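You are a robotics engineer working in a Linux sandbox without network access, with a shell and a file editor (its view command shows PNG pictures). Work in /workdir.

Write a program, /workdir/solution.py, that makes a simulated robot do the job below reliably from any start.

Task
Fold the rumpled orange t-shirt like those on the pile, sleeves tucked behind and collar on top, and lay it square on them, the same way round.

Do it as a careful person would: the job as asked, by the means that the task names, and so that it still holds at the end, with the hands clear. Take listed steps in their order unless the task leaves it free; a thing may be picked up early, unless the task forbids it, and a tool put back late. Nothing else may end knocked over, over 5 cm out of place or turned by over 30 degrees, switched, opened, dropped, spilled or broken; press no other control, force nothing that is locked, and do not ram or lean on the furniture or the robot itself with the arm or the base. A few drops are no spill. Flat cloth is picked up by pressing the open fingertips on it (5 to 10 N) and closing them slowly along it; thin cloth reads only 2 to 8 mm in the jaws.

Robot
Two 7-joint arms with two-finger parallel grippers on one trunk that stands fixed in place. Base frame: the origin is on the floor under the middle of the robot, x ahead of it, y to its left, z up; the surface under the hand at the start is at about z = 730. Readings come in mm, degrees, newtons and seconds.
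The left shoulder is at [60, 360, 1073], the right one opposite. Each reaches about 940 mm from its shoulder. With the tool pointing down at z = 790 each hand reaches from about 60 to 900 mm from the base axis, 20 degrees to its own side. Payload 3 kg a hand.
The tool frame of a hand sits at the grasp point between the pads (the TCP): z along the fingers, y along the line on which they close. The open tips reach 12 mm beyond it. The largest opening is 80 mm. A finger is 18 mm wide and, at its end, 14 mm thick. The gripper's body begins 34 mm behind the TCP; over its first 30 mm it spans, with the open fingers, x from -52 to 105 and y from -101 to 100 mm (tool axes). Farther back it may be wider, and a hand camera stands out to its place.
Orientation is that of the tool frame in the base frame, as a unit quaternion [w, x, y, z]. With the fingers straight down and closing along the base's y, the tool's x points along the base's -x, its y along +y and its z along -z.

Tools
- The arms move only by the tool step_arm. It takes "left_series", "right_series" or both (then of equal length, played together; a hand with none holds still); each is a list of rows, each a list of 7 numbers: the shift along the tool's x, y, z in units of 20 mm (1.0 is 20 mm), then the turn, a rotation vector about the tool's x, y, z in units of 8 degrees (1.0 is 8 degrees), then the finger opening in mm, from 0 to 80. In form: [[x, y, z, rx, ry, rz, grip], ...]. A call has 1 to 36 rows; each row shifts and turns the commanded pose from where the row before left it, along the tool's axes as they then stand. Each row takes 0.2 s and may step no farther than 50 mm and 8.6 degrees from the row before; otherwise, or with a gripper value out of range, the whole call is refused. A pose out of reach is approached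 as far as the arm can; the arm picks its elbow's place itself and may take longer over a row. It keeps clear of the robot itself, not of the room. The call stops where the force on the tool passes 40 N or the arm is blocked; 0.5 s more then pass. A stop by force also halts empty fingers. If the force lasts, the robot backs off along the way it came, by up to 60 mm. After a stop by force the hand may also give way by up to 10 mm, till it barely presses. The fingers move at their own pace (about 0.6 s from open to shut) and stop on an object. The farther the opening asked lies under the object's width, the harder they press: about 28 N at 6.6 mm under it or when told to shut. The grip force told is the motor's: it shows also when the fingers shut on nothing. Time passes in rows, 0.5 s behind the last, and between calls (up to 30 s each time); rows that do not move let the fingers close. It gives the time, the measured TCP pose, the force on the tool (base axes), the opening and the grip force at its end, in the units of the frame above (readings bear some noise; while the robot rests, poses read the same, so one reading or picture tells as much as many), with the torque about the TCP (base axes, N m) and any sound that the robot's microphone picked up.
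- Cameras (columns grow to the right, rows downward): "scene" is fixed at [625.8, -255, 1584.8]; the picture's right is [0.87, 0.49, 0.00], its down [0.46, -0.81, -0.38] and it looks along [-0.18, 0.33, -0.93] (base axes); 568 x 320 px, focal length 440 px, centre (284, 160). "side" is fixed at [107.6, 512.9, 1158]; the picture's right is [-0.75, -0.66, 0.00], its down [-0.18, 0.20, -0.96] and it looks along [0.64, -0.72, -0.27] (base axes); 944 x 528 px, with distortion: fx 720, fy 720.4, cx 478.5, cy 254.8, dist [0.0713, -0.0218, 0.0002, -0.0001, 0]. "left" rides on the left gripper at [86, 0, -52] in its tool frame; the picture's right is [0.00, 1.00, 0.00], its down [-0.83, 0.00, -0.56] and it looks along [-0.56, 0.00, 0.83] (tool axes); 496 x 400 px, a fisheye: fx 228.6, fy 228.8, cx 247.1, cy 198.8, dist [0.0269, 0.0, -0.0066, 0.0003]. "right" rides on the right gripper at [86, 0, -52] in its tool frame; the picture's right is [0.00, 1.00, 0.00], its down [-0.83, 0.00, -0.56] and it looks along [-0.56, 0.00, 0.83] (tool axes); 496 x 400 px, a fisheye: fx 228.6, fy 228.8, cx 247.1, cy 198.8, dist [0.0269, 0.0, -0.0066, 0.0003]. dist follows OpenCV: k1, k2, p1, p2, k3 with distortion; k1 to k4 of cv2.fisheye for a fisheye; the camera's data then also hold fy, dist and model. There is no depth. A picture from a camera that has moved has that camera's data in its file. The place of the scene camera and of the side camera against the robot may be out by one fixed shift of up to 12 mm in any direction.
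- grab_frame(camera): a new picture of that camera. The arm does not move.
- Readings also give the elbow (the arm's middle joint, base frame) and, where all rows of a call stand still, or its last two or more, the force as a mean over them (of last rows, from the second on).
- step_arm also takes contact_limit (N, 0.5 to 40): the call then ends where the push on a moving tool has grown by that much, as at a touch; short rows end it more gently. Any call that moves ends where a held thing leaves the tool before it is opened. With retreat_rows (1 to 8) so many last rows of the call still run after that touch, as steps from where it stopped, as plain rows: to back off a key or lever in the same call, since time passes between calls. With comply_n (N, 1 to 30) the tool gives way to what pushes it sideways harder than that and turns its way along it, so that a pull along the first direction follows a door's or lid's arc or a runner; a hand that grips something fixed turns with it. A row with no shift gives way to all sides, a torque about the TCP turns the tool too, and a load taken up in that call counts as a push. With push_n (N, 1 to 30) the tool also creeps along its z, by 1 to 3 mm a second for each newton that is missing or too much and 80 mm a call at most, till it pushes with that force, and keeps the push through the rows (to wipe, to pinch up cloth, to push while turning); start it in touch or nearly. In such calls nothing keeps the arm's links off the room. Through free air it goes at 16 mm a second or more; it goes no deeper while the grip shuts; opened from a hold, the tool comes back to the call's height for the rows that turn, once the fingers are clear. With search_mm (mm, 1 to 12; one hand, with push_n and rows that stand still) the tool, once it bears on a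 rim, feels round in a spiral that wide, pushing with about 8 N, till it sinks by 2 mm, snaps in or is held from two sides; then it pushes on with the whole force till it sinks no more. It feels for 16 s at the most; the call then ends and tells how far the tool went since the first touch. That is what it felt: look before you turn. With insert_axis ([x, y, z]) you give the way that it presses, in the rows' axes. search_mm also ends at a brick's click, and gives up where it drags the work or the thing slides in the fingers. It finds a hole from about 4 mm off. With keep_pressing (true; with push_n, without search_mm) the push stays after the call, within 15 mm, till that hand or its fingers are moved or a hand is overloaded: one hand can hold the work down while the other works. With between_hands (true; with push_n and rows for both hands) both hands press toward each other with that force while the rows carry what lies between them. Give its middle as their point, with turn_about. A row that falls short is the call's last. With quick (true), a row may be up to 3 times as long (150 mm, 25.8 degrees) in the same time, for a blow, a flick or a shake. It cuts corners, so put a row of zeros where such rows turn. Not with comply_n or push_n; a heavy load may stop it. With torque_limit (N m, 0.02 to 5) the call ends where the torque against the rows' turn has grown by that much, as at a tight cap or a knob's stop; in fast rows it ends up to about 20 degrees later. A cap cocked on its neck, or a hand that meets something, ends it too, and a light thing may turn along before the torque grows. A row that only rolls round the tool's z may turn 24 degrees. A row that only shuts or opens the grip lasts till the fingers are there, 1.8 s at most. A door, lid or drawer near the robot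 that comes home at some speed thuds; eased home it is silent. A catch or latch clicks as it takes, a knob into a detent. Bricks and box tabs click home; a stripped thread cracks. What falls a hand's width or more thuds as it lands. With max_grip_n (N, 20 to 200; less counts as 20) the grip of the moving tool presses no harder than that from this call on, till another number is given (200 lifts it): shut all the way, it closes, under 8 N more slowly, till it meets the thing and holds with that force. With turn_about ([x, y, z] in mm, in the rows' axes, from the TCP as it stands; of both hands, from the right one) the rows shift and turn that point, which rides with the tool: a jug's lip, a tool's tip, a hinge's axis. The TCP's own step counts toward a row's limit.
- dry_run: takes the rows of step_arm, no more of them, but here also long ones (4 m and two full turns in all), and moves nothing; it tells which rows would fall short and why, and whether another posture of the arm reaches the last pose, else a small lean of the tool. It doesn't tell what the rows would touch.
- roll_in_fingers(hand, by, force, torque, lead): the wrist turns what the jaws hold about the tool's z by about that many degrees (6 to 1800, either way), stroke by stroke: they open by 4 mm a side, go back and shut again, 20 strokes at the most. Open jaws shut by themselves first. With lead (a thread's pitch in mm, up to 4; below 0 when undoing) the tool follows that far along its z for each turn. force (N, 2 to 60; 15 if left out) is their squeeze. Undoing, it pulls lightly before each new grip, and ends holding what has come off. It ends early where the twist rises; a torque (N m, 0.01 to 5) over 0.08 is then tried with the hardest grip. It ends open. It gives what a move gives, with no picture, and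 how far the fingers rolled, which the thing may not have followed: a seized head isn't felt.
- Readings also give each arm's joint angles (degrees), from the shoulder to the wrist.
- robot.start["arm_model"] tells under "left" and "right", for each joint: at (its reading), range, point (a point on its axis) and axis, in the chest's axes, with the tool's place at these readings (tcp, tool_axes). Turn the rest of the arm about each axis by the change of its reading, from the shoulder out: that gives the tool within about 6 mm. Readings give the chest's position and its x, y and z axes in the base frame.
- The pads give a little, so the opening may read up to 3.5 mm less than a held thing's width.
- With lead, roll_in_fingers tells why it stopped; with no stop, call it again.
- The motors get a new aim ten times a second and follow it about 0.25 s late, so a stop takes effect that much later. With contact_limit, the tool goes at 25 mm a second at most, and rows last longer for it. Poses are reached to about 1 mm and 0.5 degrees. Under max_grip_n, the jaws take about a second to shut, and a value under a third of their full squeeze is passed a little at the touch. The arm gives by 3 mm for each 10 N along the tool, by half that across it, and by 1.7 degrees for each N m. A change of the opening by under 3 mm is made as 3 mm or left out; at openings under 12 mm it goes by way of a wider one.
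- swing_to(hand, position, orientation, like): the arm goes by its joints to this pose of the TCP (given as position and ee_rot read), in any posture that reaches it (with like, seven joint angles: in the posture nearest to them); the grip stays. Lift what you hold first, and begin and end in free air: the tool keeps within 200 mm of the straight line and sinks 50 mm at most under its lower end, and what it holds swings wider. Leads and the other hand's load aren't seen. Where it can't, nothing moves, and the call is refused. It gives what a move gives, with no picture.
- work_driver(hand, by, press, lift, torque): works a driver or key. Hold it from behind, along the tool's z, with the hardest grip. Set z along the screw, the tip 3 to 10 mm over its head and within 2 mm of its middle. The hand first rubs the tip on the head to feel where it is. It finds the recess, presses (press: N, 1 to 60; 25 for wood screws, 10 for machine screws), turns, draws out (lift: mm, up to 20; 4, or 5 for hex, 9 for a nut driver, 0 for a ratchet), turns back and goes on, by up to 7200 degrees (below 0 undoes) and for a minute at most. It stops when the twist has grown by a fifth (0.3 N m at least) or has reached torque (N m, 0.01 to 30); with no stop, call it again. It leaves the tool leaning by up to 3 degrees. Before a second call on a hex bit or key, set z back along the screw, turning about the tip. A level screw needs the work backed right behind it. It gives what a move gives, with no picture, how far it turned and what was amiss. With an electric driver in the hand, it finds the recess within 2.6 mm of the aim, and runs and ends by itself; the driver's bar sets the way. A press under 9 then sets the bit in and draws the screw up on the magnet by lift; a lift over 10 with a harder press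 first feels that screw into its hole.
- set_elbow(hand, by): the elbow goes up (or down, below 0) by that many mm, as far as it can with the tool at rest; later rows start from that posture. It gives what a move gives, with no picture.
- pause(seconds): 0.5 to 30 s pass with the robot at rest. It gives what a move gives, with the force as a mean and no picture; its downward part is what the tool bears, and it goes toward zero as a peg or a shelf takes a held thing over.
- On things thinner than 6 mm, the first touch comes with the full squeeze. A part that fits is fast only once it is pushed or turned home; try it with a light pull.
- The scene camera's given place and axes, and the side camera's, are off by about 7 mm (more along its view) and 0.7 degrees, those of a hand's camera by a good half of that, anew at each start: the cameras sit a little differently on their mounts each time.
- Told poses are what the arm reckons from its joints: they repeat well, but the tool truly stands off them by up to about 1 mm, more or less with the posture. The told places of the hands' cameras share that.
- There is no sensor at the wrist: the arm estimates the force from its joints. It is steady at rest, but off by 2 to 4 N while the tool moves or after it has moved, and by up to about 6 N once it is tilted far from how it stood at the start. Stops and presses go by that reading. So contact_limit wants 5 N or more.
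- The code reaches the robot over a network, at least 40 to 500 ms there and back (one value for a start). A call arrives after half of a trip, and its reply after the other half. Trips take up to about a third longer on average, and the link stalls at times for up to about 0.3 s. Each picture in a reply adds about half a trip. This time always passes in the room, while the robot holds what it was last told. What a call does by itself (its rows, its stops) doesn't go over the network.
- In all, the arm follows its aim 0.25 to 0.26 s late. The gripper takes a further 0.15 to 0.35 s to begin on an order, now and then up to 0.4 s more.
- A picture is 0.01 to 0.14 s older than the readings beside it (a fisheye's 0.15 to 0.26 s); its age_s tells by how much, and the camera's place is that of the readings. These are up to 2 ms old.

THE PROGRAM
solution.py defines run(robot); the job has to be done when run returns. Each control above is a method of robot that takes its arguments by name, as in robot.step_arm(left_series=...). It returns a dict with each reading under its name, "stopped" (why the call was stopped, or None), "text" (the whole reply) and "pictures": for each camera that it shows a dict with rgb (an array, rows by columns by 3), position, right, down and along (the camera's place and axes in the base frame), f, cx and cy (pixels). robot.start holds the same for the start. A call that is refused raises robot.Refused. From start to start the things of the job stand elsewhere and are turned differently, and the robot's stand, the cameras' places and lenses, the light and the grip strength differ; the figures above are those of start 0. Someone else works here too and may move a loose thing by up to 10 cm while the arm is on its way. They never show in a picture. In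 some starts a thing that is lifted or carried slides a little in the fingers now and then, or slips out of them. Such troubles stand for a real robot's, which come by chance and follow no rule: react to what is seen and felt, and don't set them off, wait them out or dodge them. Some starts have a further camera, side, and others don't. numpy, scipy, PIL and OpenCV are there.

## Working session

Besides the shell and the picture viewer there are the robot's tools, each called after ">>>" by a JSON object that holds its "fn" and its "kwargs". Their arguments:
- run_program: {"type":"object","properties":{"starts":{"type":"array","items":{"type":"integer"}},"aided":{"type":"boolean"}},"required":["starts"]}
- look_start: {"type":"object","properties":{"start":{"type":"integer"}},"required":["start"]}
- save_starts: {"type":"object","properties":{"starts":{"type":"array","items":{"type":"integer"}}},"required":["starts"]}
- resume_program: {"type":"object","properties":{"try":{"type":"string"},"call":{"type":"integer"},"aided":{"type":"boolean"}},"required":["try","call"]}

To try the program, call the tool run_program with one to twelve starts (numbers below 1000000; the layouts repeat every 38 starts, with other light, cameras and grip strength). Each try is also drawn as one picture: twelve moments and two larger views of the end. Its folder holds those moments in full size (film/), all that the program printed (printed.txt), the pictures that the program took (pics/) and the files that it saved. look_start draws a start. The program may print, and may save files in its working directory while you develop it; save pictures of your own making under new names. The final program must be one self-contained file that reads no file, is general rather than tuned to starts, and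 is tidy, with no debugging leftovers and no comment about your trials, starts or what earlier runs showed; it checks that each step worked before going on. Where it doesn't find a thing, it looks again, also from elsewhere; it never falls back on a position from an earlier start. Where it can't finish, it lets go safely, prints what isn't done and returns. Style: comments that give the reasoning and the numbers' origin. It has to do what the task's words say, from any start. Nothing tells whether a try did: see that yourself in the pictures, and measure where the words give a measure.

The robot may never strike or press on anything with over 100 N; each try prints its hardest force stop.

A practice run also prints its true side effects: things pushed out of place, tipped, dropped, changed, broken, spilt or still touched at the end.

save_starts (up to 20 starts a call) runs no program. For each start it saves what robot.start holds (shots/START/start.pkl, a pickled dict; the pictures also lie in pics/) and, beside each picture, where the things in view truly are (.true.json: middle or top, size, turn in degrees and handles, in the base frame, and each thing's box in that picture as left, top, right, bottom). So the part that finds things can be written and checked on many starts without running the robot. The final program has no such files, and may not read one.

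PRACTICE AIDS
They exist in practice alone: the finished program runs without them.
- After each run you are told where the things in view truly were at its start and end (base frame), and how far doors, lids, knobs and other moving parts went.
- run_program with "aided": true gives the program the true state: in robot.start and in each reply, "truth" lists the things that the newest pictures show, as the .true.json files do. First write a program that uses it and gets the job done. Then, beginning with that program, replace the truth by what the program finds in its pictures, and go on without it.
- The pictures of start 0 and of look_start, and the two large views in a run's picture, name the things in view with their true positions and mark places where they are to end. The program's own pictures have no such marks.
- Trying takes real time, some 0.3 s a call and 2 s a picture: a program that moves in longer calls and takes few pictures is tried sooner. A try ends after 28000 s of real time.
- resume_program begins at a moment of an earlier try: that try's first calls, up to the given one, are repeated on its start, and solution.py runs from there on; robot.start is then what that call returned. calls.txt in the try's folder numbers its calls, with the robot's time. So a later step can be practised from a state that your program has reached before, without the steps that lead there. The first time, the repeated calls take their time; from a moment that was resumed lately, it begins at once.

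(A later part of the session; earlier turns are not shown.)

View /workdir/view/a.jpg

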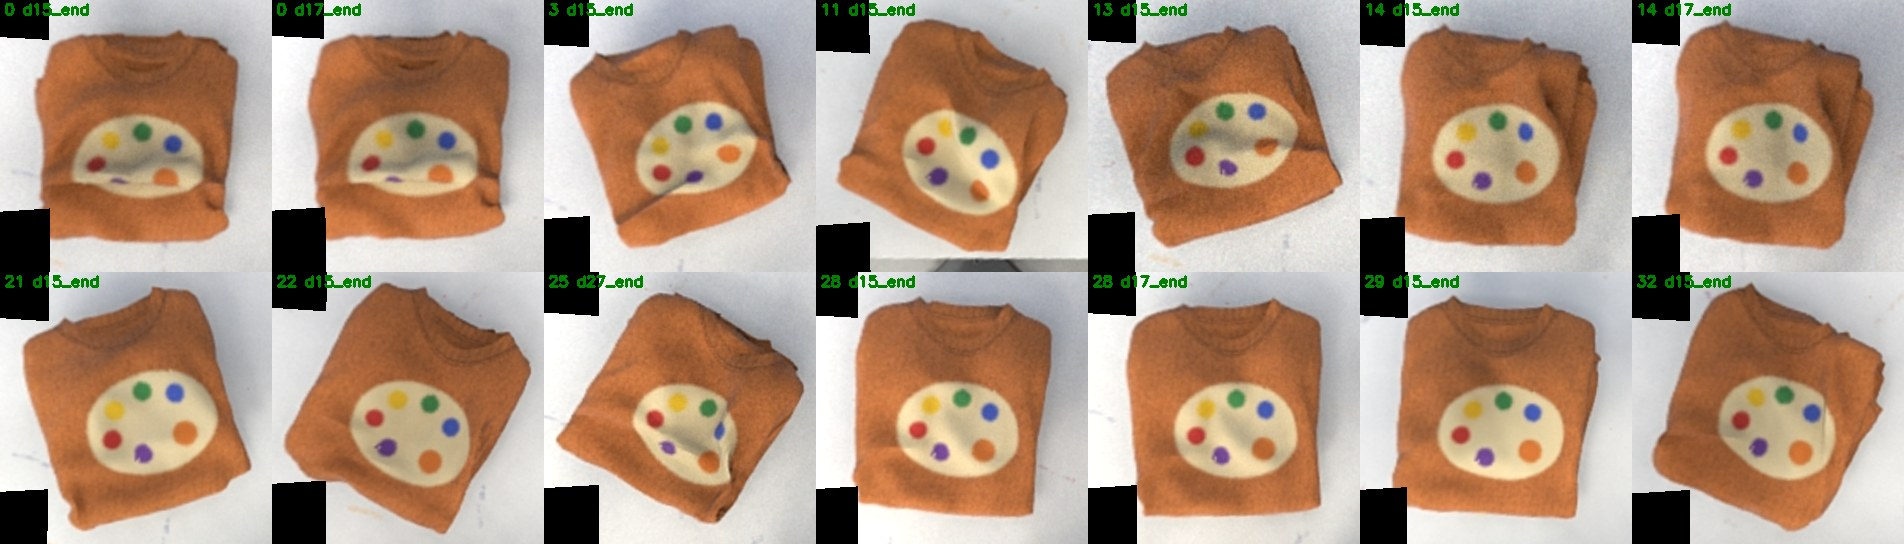

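```bash
cd /workdir; wc -l src/*; cat src/c_job.py
```

```text
  275 src/a_motion.py
   84 src/b2_shape.py
  157 src/b3_finding.py
  142 src/b_vision.py
  569 src/c_job.py
   55 src/z_dev.py
 1282 total


# ---------------------------------------------------------------- the job

SIDES = {0: (125, -1.5), 90: (108, -4.0), 180: (131, 2.5), -90: (114, 3.0), -41: (131, 0.0), 139: (131, 0.0)}


def across_reach(x, radius):
    """How far past the robot's middle a hand gets at that x, within that radius of its shoulder."""
    return np.sqrt(radius ** 2 - (x - SHOULDER["left"][0]) ** 2) - SHOULDER["left"][1]


def radius(hand, points):
    """Level distance from a hand's shoulder. Upright at the table, a hand works from 290 to 790 mm."""
    return np.linalg.norm(np.asarray(points) - SHOULDER[hand][:2], axis=-1)


def abreast(middle, z, angle, roll, half, skew=0.0):
    """Both hands side by side, facing that way and closing along it, their cameras outward.
    Roll swings the fingers ahead; skew puts the left hand ahead and the right one behind."""
    return {h: dict(xy=middle + OUT[h] * (half * way(angle + 90) + skew * way(angle)), z=z, roll=roll * OUT[h],
                    yaw=wrap(angle - 90 * OUT[h], -60 * OUT[h])) for h in HANDS}


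class Job:
    def __init__(self, robot):
        self.arms = Arms(robot)
        self.near = None                # x of the table's near edge
        self.pile = None
        self.yc = 100.0                 # y of the open shirt's middle
        self.home = None                # where the pile belongs, while it stands elsewhere
        self.stacked = False

    # ------------------------------------------------------------ places

    @property
    def xn(self):
        """Near edge of the open shirt. The work keeps to the table's front 430 mm; the basket is behind."""
        return self.near + np.clip(330 - self.near, 30, 48)

    @property
    def y_limit(self):
        """How far left both hands can work side by side: far out the right one's reach sets that, and
        near the robot the left arm's foot."""
        return min(across_reach(self.xn + 20, 840), 0.7 * self.xn + 6)

    # ------------------------------------------------------------ looking

    def overview(self, x, y, z=400.0):
        self.arms.travel({h: dict(x=x, y=y + 200 * OUT[h], z=TABLE + z, yaw=-90 * OUT[h], pitch=-5, roll=0, grip=80)
                          for h in HANDS}, TABLE + 150)
        return [self.arms.picture(h) for h in HANDS]

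    def survey(self):
        """Look over the whole table, from farther right and left too if its edge or the pile does not show."""
        for y in (0, -150, 120):
            self.arms.travel({h: dict(x=480, y=y - 70 + 260 * OUT[h], z=TABLE + 490, yaw=0, pitch=-5, roll=0, grip=80) for h in HANDS})
            cameras = [self.arms.picture(h) for h in HANDS] + self.overview(500, y, 470)
            self.near = self.near or find_edge(cameras[2:])
            spot = None if self.pile is None else self.pile.origin
            self.pile = find_pile(cameras[1], spot) or find_pile(cameras[3], spot) or find_pile(cameras[0], spot) or self.pile
            if self.near and self.pile:
                self.yc = max(self.pile.leftmost() + 95 + LENGTH / 2, 130, 0.37 * self.xn)
                log('near', self.near, 'pile', self.pile.origin.round(), round(self.pile.angle, 1), 'yc', round(self.yc), 'xn', self.xn)
                return cameras
        raise Trouble("the pile or the table's edge does not show")

    def shirt_in(self, cameras, height):
        """The plan view, and the mask of the cloth that lies beside the pile."""
        corners = self.pile.box(PILE_SIZE + 8)
        plan = Plan(cameras, TABLE + height, np.vstack([np.column_stack([corners, [z] * 4]) for z in (TABLE, PILE_TOP - 6)]))
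        things = [mask for mask in (opened(m, 5) for m in plan.garments()) if area(mask) > 20000]    # a heap covers 50000
        if not things:
            raise Trouble("the shirt does not show")
        return plan, max(things, key=area)

    def look(self, y, height, tag='look'):
        plan, mask = self.shirt_in(self.overview(max(self.xn + 125, 440), y), height)
        dbg(tag, plan, masks=[mask])
        if tag in ('strip', 'packet'): snap(tag)
        return plan, mask

    def over_pile(self, spot):
        """A picture from straight above: at this pitch the camera is 63 mm behind the fingers."""
        self.arms.travel({"right": dict(xy=np.clip(spot + [0, -20], [400, -900], [800, 0]), z=TABLE + 340, yaw=90, pitch=-20, roll=0, grip=80)})
        return self.arms.picture("right")

    def locate_pile(self, spot):
        for shift in ((0, 0), (-60, -90), (60, 90)):
            pile = find_pile(self.over_pile(spot + shift), spot)
            if pile is not None:
                log('pile', pile.origin.round(), round(pile.angle, 1))
                self.pile = pile
                return
        raise Trouble("the pile does not show")

    def stack_outline(self, spot):
        """The pile by its outline alone, as a shirt on it hides its print."""
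        mask = stack_mask(Plan([self.over_pile(spot)], PILE_TOP), spot)
        middle, _, angle = cv2.minAreaRect(points_of(mask).astype(np.float32))
        return Frame(middle, wrap(angle, self.pile.angle, 90))

    # ------------------------------------------------------------ handling

    def park(self, hand):
        self.arms.travel({hand: dict(x=430, y=560 * OUT[hand], z=TABLE + 400, yaw=-90 * OUT[hand], pitch=0, roll=0)})

    def pinch(self, stances, opening=44.0, surface=TABLE + 3.0, approach=True, least=(1.2, 1.2)):
        """Press the open fingertips on the cloth and close them. From the pile's height down they
        go slowly, so that nothing is hit hard should it have been moved under them."""
        arms = self.arms
        z = surface + TIP
        down = {h: {"grip": opening, **stances[h]} for h in stances}
        arms.move({h: [dict(down[h], z=z + 130)] * approach + [dict(down[h], z=z + 48)] for h in down}, ease=1)
        for enough in (least, least, (1.2, 1.2)):
            low = {h: z + 1 + (down[h]["grip"] / 2 + 7) * abs(arms.axes(h)[2, 1]) + 9 * abs(arms.axes(h)[2, 0]) for h in down}
            arms.move({h: [dict(z=low[h])] for h in down}, pace=10, ease=1)
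            if arms.script is not None:
                return
            try:
                arms.rows({h: [{}, {}, dict(grip=0), {}] for h in down}, push_n=7.0)
            except Trouble:
                # Fingertips that scrape the bare table can trip the force stop; they close without pressing then.
                arms.rows({h: [dict(grip=0), {}] for h in down})
            log('pinched', {h: arms.opening(h) for h in down})
            down = {h: dict(s, grip=min(s["grip"] + 12, 80)) for h, s in down.items()
                    if not enough[HANDS.index(h)] <= arms.opening(h) < 15}
            if not down:
                return
            arms.move({h: [dict(z=z + 12, grip=s["grip"]), dict(s, z=z + 24)] for h, s in down.items()}, wait=2)
        raise Trouble("a pinch caught nothing")

    def release(self, hands, opening=36.0):
        self.arms.move({h: [dict(grip=opening)] for h in hands})

    def set_aside(self, hand):
        """Let the shirt that hangs from this hand down on the free part of the table."""
        arms = self.arms
        free = dict(x=max(self.near + 220, 450), y=self.yc, z=TABLE + 520, yaw=-90 * OUT[hand], pitch=0, roll=0)
        arms.travel({hand: free}, TABLE + 300, upright=False)
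        arms.move({hand: [dict(z=TABLE + 90)]}, ease=2)
        self.release([hand], 60)
        arms.move({hand: [dict(z=TABLE + 250)]})

    def let_go(self):
        """After a mishap: one hand puts down whatever is still held, and both end open and clear."""
        arms = self.arms
        keeper = next((h for h in HANDS if arms.holds(h)), None)
        for hand in sorted(HANDS, key=lambda h: h == keeper):
            for step in ([self.set_aside] if hand == keeper else []) + [lambda h: self.release([h], 60), self.park]:
                with contextlib.suppress(Trouble):
                    step(hand)

    # ------------------------------------------------------------ opening the shirt

    def find_shirt(self):
        """The shirt's mask and its leftmost tip. From the pile, or from beyond the left hand's reach,
        the right hand fetches it first."""
        for _ in range(3):
            cameras = self.survey()
            try:
                plan, shirt = self.shirt_in(cameras, 8)
            except Trouble:
                spot, surface = self.pile.place(60, 0), PILE_TOP + 30
            else:
                rim, middle = outline(shirt), points_of(shirt).mean(0)
                tip = rim[np.argmax((rim - middle)[:, 1] + 0.5 * np.linalg.norm(rim - middle, axis=1))]
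                dbg('heap', plan, [tip], masks=[shirt])
                if radius("left", tip) < 840:
                    return shirt, tip
                spot, surface = middle, PILE_TOP + 10
            self.park("left")
            self.pinch({"right": stance("right", spot, 45, surface)}, 60, surface)
            self.set_aside("right")
        raise Trouble("the shirt does not show")

    def draw_out(self, tip, shirt):
        """The left hand lifts the shirt by a tip, so that the corner farthest from it hangs lowest, and
        lays that corner out on the table. Gives the corner, the cloth's mask and the corner's level
        distance from the hand."""
        arms, T = self.arms, TABLE
        direction = tip_direction(shirt, tip)
        self.park("right")
        self.pinch({"left": stance("left", tip - 20 * direction, wrap(heading(direction), -70, 180))})
        x, y = max(self.near + 180, 450), max(self.pile.leftmost() + 70, -150)
        arms.move({"left": [dict(xy=(tip + points_of(shirt).mean(0)) / 2, z=T + 250, pitch=0), dict(x=x, y=y, z=T + 600, yaw=0)]},
                  ease=2, wait=2)
        arms.move({"left": [dict(y=y + 20, z=T + 560), dict(y=y + 190, z=T + 495), dict(y=y + 480, z=T + 290)],
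                   "right": [{}, {}, dict(x=x, y=y + 60, z=T + 330, yaw=90, pitch=-15)]}, ease=2)
        try:
            plan, shirt = self.shirt_in([arms.picture("right")], 4)
        except Trouble:
            return tip, shirt, 0.0
        rim = outline(shirt)
        distances = np.linalg.norm(rim - arms.at("left")[:2], axis=1) * (rim[:, 1] < y + 330)
        log('tail', rim[np.argmax(distances)], round(distances.max()))
        dbg('tail', plan, [rim[np.argmax(distances)]], masks=[shirt])
        return rim[np.argmax(distances)], shirt, min(distances.max(), 408)

    def lay_diagonal(self, tail, shirt, span):
        """The right hand takes the tail too, both lay the shirt down toward the robot, and the left
        one lets go to look at it."""
        arms, T = self.arms, TABLE
        direction = tip_direction(shirt, tail)
        self.pinch({"right": stance("right", tail - 22 * direction, wrap(heading(direction) + 90, 0, 180))})
        xn, y, half = self.xn, self.yc + 20, (span + 92) / 2
        x0 = min(xn + 380, 890)
        arms.move({"left": [dict(z=T + 400), dict(x=x0, y=y + half, yaw=-90)],
                   "right": [dict(z=T + 200, pitch=0), dict(x=x0, y=y - half, z=T + 400, yaw=0)]}, ease=2, wait=2)
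        arms.move({h: [dict(x=x0 - 110, z=T + 335), dict(x=xn + 10, z=T + 70)] for h in HANDS}, ease=2)
        arms.move({"left": [dict(y=y + half - 15, z=T + 35)], "right": [dict(z=T + 50)]})
        self.release(["left"], 50)
        arms.travel({"left": dict(x=max(xn + 170, 450), y=y + 90, z=T + 400, pitch=-10, grip=80)}, T + 150)
        plan, shirt = self.shirt_in([arms.picture("left")], 6)
        lie = Lie(shirt)
        log('diagonal', round(lie.score), round(lie.angle))
        dbg('diag', plan, [lie.place(52, 120)], polys=[CUT @ turned(lie.angle).T + lie.origin])
        return lie

    def open_up(self, shirt, tip):
        """Get a sleeve's tip into the left hand and the hem's corner opposite into the right one. Those
        two lie farthest apart, so going from lowest point to lowest point ends at them. Then the left
        hand changes to the shoulder on the corner's side."""
        arms = self.arms
        for _ in range(8):
            tail, shirt, span = self.draw_out(tip, shirt)
            if span > 230:
                lie = self.lay_diagonal(tail, shirt, span)
                if span > 378 and lie.score > 400 and abs(wrap(lie.angle + 135)) < 25:
                    self.pinch({"left": stance("left", lie.place(52, 120), wrap(lie.angle, -90, 180))})
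                    return self.hang_and_lay(span, 52, corner=True)
            else:
                arms.move({"left": [dict(y=arms.aim["left"][1] + 120, z=TABLE + 60)]}, ease=2)
            self.release([h for h in HANDS if arms.aim[h][6] == 0], 50)
            _, shirt = self.look(self.yc, 6, 'again')
            tips = [p for p in Lie(shirt).sleeve_tips() if p[0] < self.near + 330 and radius("left", p) < 800]
            log('again', tips)
            tip = min(tips or outline(shirt), key=lambda point: point[1])
        raise Trouble("the shirt does not open")

    def hang_and_lay(self, span, top, corner=False):
        """Hang the shirt by one side and lay it down toward the robot. The hands are span apart, the left
        one that far below the collar. With corner, the right one holds the hem's very corner."""
        arms, T, xn = self.arms, TABLE, self.xn
        y = {"left": self.yc + LENGTH / 2 - top, "right": self.yc + LENGTH / 2 - top - span}
        # The sleeve hangs 395 mm low; it is dragged a little, which straightens it.
        x0 = {h: min(xn + 465, 60 + np.sqrt(890 ** 2 - (y[h] - SHOULDER[h][1]) ** 2)) for h in HANDS}
        rise, pitch = {"left": 0, "right": 25 * corner}, {"left": 0, "right": 30 * corner}
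        roll = {h: np.clip((radius(h, [xn, y[h]]) - 310) / 5, 0, 0 if corner else 20) * OUT[h] for h in HANDS}
        arms.move({h: [dict(z=T + 130), dict(x=x0[h] - 130, y=y[h], z=T + 415 + rise[h], yaw=-90 * OUT[h], pitch=pitch[h]),
                       dict(x=x0[h])] for h in HANDS}, ease=2, wait=3)
        arms.move({h: [dict(x=x0[h] - 10, z=T + 395 + rise[h]), dict(x=xn + 45, z=T + 50 + rise[h] / 2, pitch=pitch[h] / 2),
                       dict(x=xn + 8 - rise[h] / 2, z=T + 28, roll=roll[h], pitch=0)] for h in HANDS}, ease=2)
        self.release(HANDS)

    def turn_over(self, line, top):
        """Hanging by its far side, the shirt drops its pleats. It comes down on its other face, with
        what lay beyond the pinches folded on top."""

        along = line["left"] - line["right"]
        stances = {h: stance(h, line[h], wrap(heading(along), -90 * OUT[h], 180)) for h in HANDS}
        stances["right"]["roll"] = 3 * np.sign(along @ way(stances["right"]["yaw"] + 90))

        def act():
            self.pinch({h: dict(stances[h], grip=g) for h, g in zip(HANDS, (36, 44))}, least=(1.2, 3.15))
            self.hang_and_lay(np.linalg.norm(line["left"] - line["right"]) + 4, top)
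< truncated lines 275-298 >
...hirt.corner - 18 * (shirt.along + shirt.out)}
        yaws = {"left": edge.angle + 90, "right": edge.angle + 180}
        steps = {}
        for h, lift, width, used, turn in (("left", 80, WIDTH + 6, sleeve_used, spin), ("right", 40, WIDTH - 11, 36, 0)):
            along, across = edge.local(spots[h])
            end = 2 * width - across + used
            steps[h] = [dict(xy=edge.place(along, across + k * (end - across)), z=T + z, pitch=0, yaw=yaws[h] + j * turn)
                        for k, z, j in ((0.12, 15 + 0.6 * lift, 0), (0.5, 15 + lift, 0.3), (0.88, 22 + 0.5 * lift, 0.9), (1, 25, 1))]
            log('far', h, round(along), round(across), round(end))
            if h == "left":
                level, landing = along, end
                if kind == 'H':
                    steps[h][1].update(pitch=30, z=T + 100)
                    steps[h][2].update(pitch=40, z=T + 85)
                    steps[h][3].update(pitch=40, z=T + 72, xy=edge.place(along, end + 8))

        def act():
            lean = level_pitch("left", [*spots["left"], T + TIP], yaws["left"], 15)[0]
            self.pinch({"left": dict(xy=spots["left"], yaw=yaws["left"], pitch=lean, roll=0),
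                        "right": stance("right", spots["right"], yaws["right"])}, 36)
            arms.move(steps, pace=20, ease=1)
            self.release(HANDS, 30)
            if kind in ('Z1', 'Z2', 'Y', 'H'):
                arms.move({"left": [dict(xy=edge.place(level, landing - 40), z=T + (72 if kind == 'H' else 30))]}, pace=15)
            arms.move({h: [dict(z=T + 85)] for h in HANDS}, pace=20)
            if kind == 'X':
                arms.move({"left": [dict(xy=edge.place(level, WIDTH - 55), yaw=yaws["left"] - 90, grip=70), dict(z=T + 36)]}, pace=20)
                self.release(["left"], 0)
                if arms.script is None: log('regrasp', arms.opening('left'))
                arms.move({"left": [dict(xy=edge.place(level, WIDTH - 85), z=T + 46), dict(xy=edge.place(level, WIDTH - 105), z=T + 32)]}, pace=12)
                self.release(["left"], 30)
                arms.move({"left": [dict(xy=edge.place(level, WIDTH - 135)), dict(z=T + 85)]}, pace=15)

        arms.perform(act)

    def follow(self, stops, **options):
        self.arms.move({h: [stop[h] for stop in stops] for h in HANDS}, **options)

    def pinch_abreast(self, grip, opening, surface):
        """So close together, the hands lean apart as far as their reach allows. Near the robot the
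        left one does the leaning, as the right one's wrist would line up with its forearm."""
        right = np.clip(0.13 * (grip["right"]["xy"][0] - 370), 0, 20)
        lean = {"left": min(28 - right, 20), "right": right}
        grip = {h: dict(g, grip=opening, pitch=level_pitch(h, [*g["xy"], TABLE + 20], g["yaw"], lean[h])[0]) for h, g in grip.items()}
        log('abreast', {h: (g['xy'].round().tolist(), g['pitch']) for h, g in grip.items()})
        self.arms.move({h: [dict(grip[h], xy=grip[h]["xy"] + [0, 110 * OUT[h]], z=TABLE + 220), dict(grip[h], z=TABLE + 100)]
                        for h in HANDS})
        self.pinch(grip, opening, surface, approach=False, least=(3.4, 3.4))

    def part(self):
        """Take the hands up, and the left one aside."""
        aim = self.arms.aim
        self.arms.move({h: [dict(z=aim[h][2] + 80), dict(y=aim[h][1] + 150 * (h == "left"), z=TABLE + 220, roll=0)] for h in HANDS})

    def fold_in_half(self, strip):
        """Bring the hem over onto the shoulders. On the way the strip is drawn to the right, till both
        hands reach those. Gives the y of the packet."""
        arms, T, angle = self.arms, TABLE, strip.angle - 180
        opening = 58
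        half = np.clip(strip.widths[0] / 2 - 22, 78, 90)
        start, skew = strip.end(half)
        start += opening / 2 - 10
        collar = min(strip.length / 2, self.y_limit + 45 - strip.origin[1])
        top = collar - 352
        log('half collar', strip.place(collar, 0).round(), 'drawn', round(strip.length / 2 - collar), 'skew', round(skew))

        def at(s, z, roll=0, face=0):
            return abreast(strip.place(s, 0), T + z, angle, roll, half, face * skew)

        def act():
            self.pinch_abreast(at(start, 17, -5, 1), opening, T + 4)
            self.follow([at(start + 0.35 * (top - start), 150, 0, 1), at(top, 227), at(collar - 195, 180)], pace=25, ease=2)
            end = collar
            if arms.script is None:
                plan, mask = self.shirt_in([arms.picture(h) for h in HANDS], 6)
                end = max(strip.local(edge_point(mask, strip.place(collar - 120, t), strip.along))[0] for t in range(-70, 71, 7))
                dbg('hem', plan, [strip.place(end, 0)], masks=[mask])
                log('half seen', round(end - collar))
                if abs(end - collar) > 90:
                    raise Trouble("the collar is not where it was drawn to")
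            land = end - opening + 9
            self.follow([at(end - 150, 160), at(land - 25, 85, 8, -1), at(land, 38, 14, -1)], pace=22, ease=2)
            self.release(HANDS, 60)
            self.follow([at(land + 10, 42, 0, -1), at(land + 60, 38, 0, -1)], pace=15)
            self.part()

        arms.perform(act, elbow=0.5)
        return strip.place(collar, 0)[1] - 120

    def carry(self, packet):
        """The packet lies face down. Lifted by its fold, it hangs with the collar lowest; that comes down
        at the pile's far edge, and the hands draw the fold to its near edge."""
        arms, T, Z, pile = self.arms, TABLE, PILE_TOP, self.pile
        opening, half, taut = (48, 40)[V(2, 6)], 87, 1
        brush = (V(2) + V(2, 6) + _S['attempt']) % 2
        start, skew = packet.end(half)
        start += opening / 2 - 10
        free = packet.length / 2 - start - opening / 2
        log('variant carry', opening, 'free', round(free), 'skew', round(skew), 'brush', brush)
        end = 97 - free
        lifted, over, turn = packet.place(start + 30, 0), pile.place(124, 0), wrap(pile.angle - packet.angle + 180)

        def on_pile(s, z, roll):
            return abreast(pile.place(s, 0), Z + z, pile.angle, roll, half + taut, -skew)

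        def act():
            self.pinch_abreast(abreast(packet.place(start, 0), T + 17, packet.angle - 180, -6, half, skew), opening, T + 8)
            self.follow([abreast(lifted, T + free + 40, packet.angle - 180, 0, half + taut)]
                        + [abreast(lifted + k * (over - lifted), Z + free + 45, packet.angle - 180 + k * turn, 0, half + taut) for k in np.linspace(0, 1, 7)],
                        pace=30, ease=2, wait=4)
            if arms.script is None: snap('carry')
            self.follow([on_pile(124, free + 22, 0), on_pile(end + 14, 44, 12), on_pile(end, 33, 14)], pace=20, ease=1)
            self.release(HANDS, 60)
            self.stacked = arms.script is None
            if brush:
                self.follow([on_pile(end - 6, 50, 0)], pace=15)
                if arms.script is None: log('before brush'); arms.picture('right')
                self.follow([on_pile(end - 60, 45, 0)], pace=15)
            else:
                self.follow([on_pile(end - 6, 60, 0)], pace=15)
            self.part()

        arms.perform(act, elbow=0.5)

    def check_stack(self):
        self.park("left")
        picture = self.over_pile(self.pile.origin)
        dbg('end', Plan([picture], TABLE + 62), polys=[self.pile.box()])
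        snap('end')
        faults = stack_faults(picture, self.pile)
        log('faults', faults)
        self.stacked = _S['attempt'] > 0
        if not self.stacked:
            log('ATTEMPT END')
            raise Trouble("the shirt does not lie neatly on the pile: " + " and ".join(faults))

    # ------------------------------------------------------------ sliding the pile

    def stroke(self, pile, side, distance, tilt):
        """A shove from the side that lies that many degrees round from the pile's collar: the better
        hand for it, the mm of reach that it lacks, its first and last place, and the pile after it."""
        outward = way(pile.angle + side)
        touch = pile.origin + outward * (SIDES[side][0] + TIP * np.sin(np.radians(tilt)))
        places = np.column_stack([touch + np.outer([30, -distance], outward), [TABLE + TIP + (12 if side % 90 else 2.5 + tilt / 15)] * 2])
        fingers = attitude(heading(-outward), tilt, 0.0)[:, 2]
        lack = {h: -ease_of_reach(h, places, fingers).min() for h in HANDS}
        lack["left"] += 1 + max(-200 - places[:, 1].min(), 0)       # farther over, its forearm meets the trunk
        lack = {h: lack[h] + 5 * max(lack[h] - 50, 0) for h in HANDS}   # leaning more, the hand's body meets the pile
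        hand = min(lack, key=lack.get)
        return hand, lack[hand], places, Frame(pile.origin - distance * outward, pile.angle)

    def after(self, legs):
        return Frame(self.pile.origin - sum(d * way(self.pile.angle + side) for side, d in legs), self.pile.angle)

    def route(self, choices, fault, tilt):
        """The cheapest of those lists of shoves; fault rates where the pile ends, in mm."""
        best = (np.inf, None)
        for cost, legs in sorted((20 * fault(self.after(legs)) + sum(d + 70 for _, d in legs), legs) for legs in choices):
            if cost >= best[0]:
                break
            pile = self.pile
            for leg in legs:
                _, lack, _, pile = self.stroke(pile, *leg, tilt)
                cost += 10 * (lack + max(self.near + 70 - pile.origin[0], 0))
            best = min(best, (cost, legs))
        log('route', round(best[0]), best[1])
        return best[1]

    def shove(self, side, distance, tilt=0.0):
        """Slide the pile with both open fingertips; at the far right corner, that goes between them.
        Gives where the pile should be then."""
        arms = self.arms
        hand, lack, (first, last), after = self.stroke(self.pile, side, distance, tilt)
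        log('shove', side, round(distance), hand, round(lack), first.round())
        push = unit(last - first)[:2]
        yaw = wrap(heading(push), -45 * OUT[hand], 180) - SIDES[side][1] + np.clip(self.home.angle - self.pile.angle, -5, 5)

        def act():
            arms.move({hand: [dict(xy=first[:2], z=TABLE + 200, yaw=yaw, pitch=tilt * np.sign(way(yaw) @ push), roll=0, grip=80),
                              dict(z=TABLE + 75)]}, pace=30, ease=1)
            arms.move({hand: [dict(z=first[2])]}, pace=10)
            arms.move({hand: [dict(xy=last[:2])]}, pace=12, ease=1)
            arms.move({hand: [dict(xy=last[:2] - 25 * push, z=last[2] + 10), dict(z=TABLE + 200)]})

        if hand == "left":
            self.park("right")
        try:
            arms.perform(act, [hand])
        except Trouble as trouble:
            log('shove trouble', trouble)
            arms.move({hand: [dict(xy=arms.at(hand)[:2] - 15 * push, z=arms.at(hand)[2] + 15), dict(z=TABLE + 200)]})
        if hand == "left":
            self.park("left")
        return after.origin

    def way_in(self, strip_y):
        """The shoves that slide the pile as little as is needed for both hands to work over it."""
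        shoves = [(side, d) for side in SIDES for d in range(40, 300, 20)]
        choices = [[]] + [[a] for a in shoves] + [[a, b] for a in shoves for b in shoves if a[0] != b[0]]

        def fault(pile):
            left, right = pile.place(-90, 80), pile.place(-90, -85)
            along, across = pile.local(self.pile.origin)
            back = max(radius("right", pile.place(-160, t)) for t in (0, across)) if along > 18 else np.inf
            missing = [radius("left", pile.place(124, 89)) - 910, 295 - radius("right", right), 335 - back,
                       (left - right) @ unit(SHOULDER["right"][:2] - right) - 95,
                       pile.leftmost() + 80 - strip_y, self.near + 100 - pile.origin[0]]
            slack = 15.0 * np.any(pile.origin != self.pile.origin)
            return np.sum(np.maximum(np.add(missing, slack), 0))

        return self.route(choices, fault, 0.0)

    def bring_pile(self, packet):
        self.park("left")
        self.locate_pile(self.pile.origin)
        for _ in range(4):
            legs = self.way_in(points_of(packet.mask)[:, 1].min())
            if not legs:
                return
            self.home = self.home or self.pile
            self.locate_pile(self.shove(*legs[0]))

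    def return_pile(self):
        """Slide the pile back to within 18 mm of where it stood."""
        if self.home is None:
            return
        self.park("left")
        seen = self.stack_outline(self.pile.origin)
        bias, twist = self.pile.origin - seen.origin, self.pile.angle - seen.angle
        for _ in range(7):
            along, across = self.pile.local(self.home.origin)
            log('return', round(along), round(across), round(self.pile.angle - self.home.angle, 1))
            a, b = (180 if along > 0 else 0, abs(along)), (90 if across < 0 else -90, abs(across))
            legs = self.route([[], [a], [b], [a, b], [b, a]], lambda p: max(np.linalg.norm(p.origin - self.home.origin) - 18, 0), 15.0)
            if not legs:
                self.home = None
                return
            self.pile = Frame(self.shove(*legs[0], 15.0), self.pile.angle)
            seen = self.stack_outline(self.pile.origin)
            self.pile = Frame(seen.origin + bias, seen.angle + twist)
        if np.linalg.norm(self.pile.origin - self.home.origin) > 35:
            raise Trouble("the pile does not slide back to its place")
        self.home = None

    # ------------------------------------------------------------ all of it

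    def work(self):
        if not self.stacked:
            shirt, tip = self.find_shirt()
            if self.home is not None and self.pile.origin[1] > self.home.origin[1]:
                self.return_pile()
                shirt, tip = self.find_shirt()
            self.open_up(shirt, tip)
            self.fold_far_side(self.fold_near_side())
            y = self.fold_in_half(Folded(*self.look(self.yc, 12, 'strip'), 474))
            self.bring_pile(Folded(*self.look(y, 12, 'packet'), 242))
            self.carry(Folded(*self.look(y, 12, 'packet'), 242))
        self.check_stack()
        if self.home is not None:
            self.return_pile()
            self.check_stack()


def run(robot):
    job = Job(robot)
    for _S['attempt'] in range(ATTEMPTS()):
        try:
            job.work()
            print("The shirt lies folded on the pile.")
            return
        except Trouble as trouble:
            log('TROUBLE', trouble, [f.name for f in _tb.extract_tb(trouble.__traceback__)])
            print("Setback:", str(trouble)[:90])
            job.let_go()
    with contextlib.suppress(Trouble):
        job.return_pile()
    if not job.stacked:
        print("Not done: the shirt does not lie folded on the pile.")
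    if job.home is not None:
        print("Not done: the pile is not back in its place.")
```

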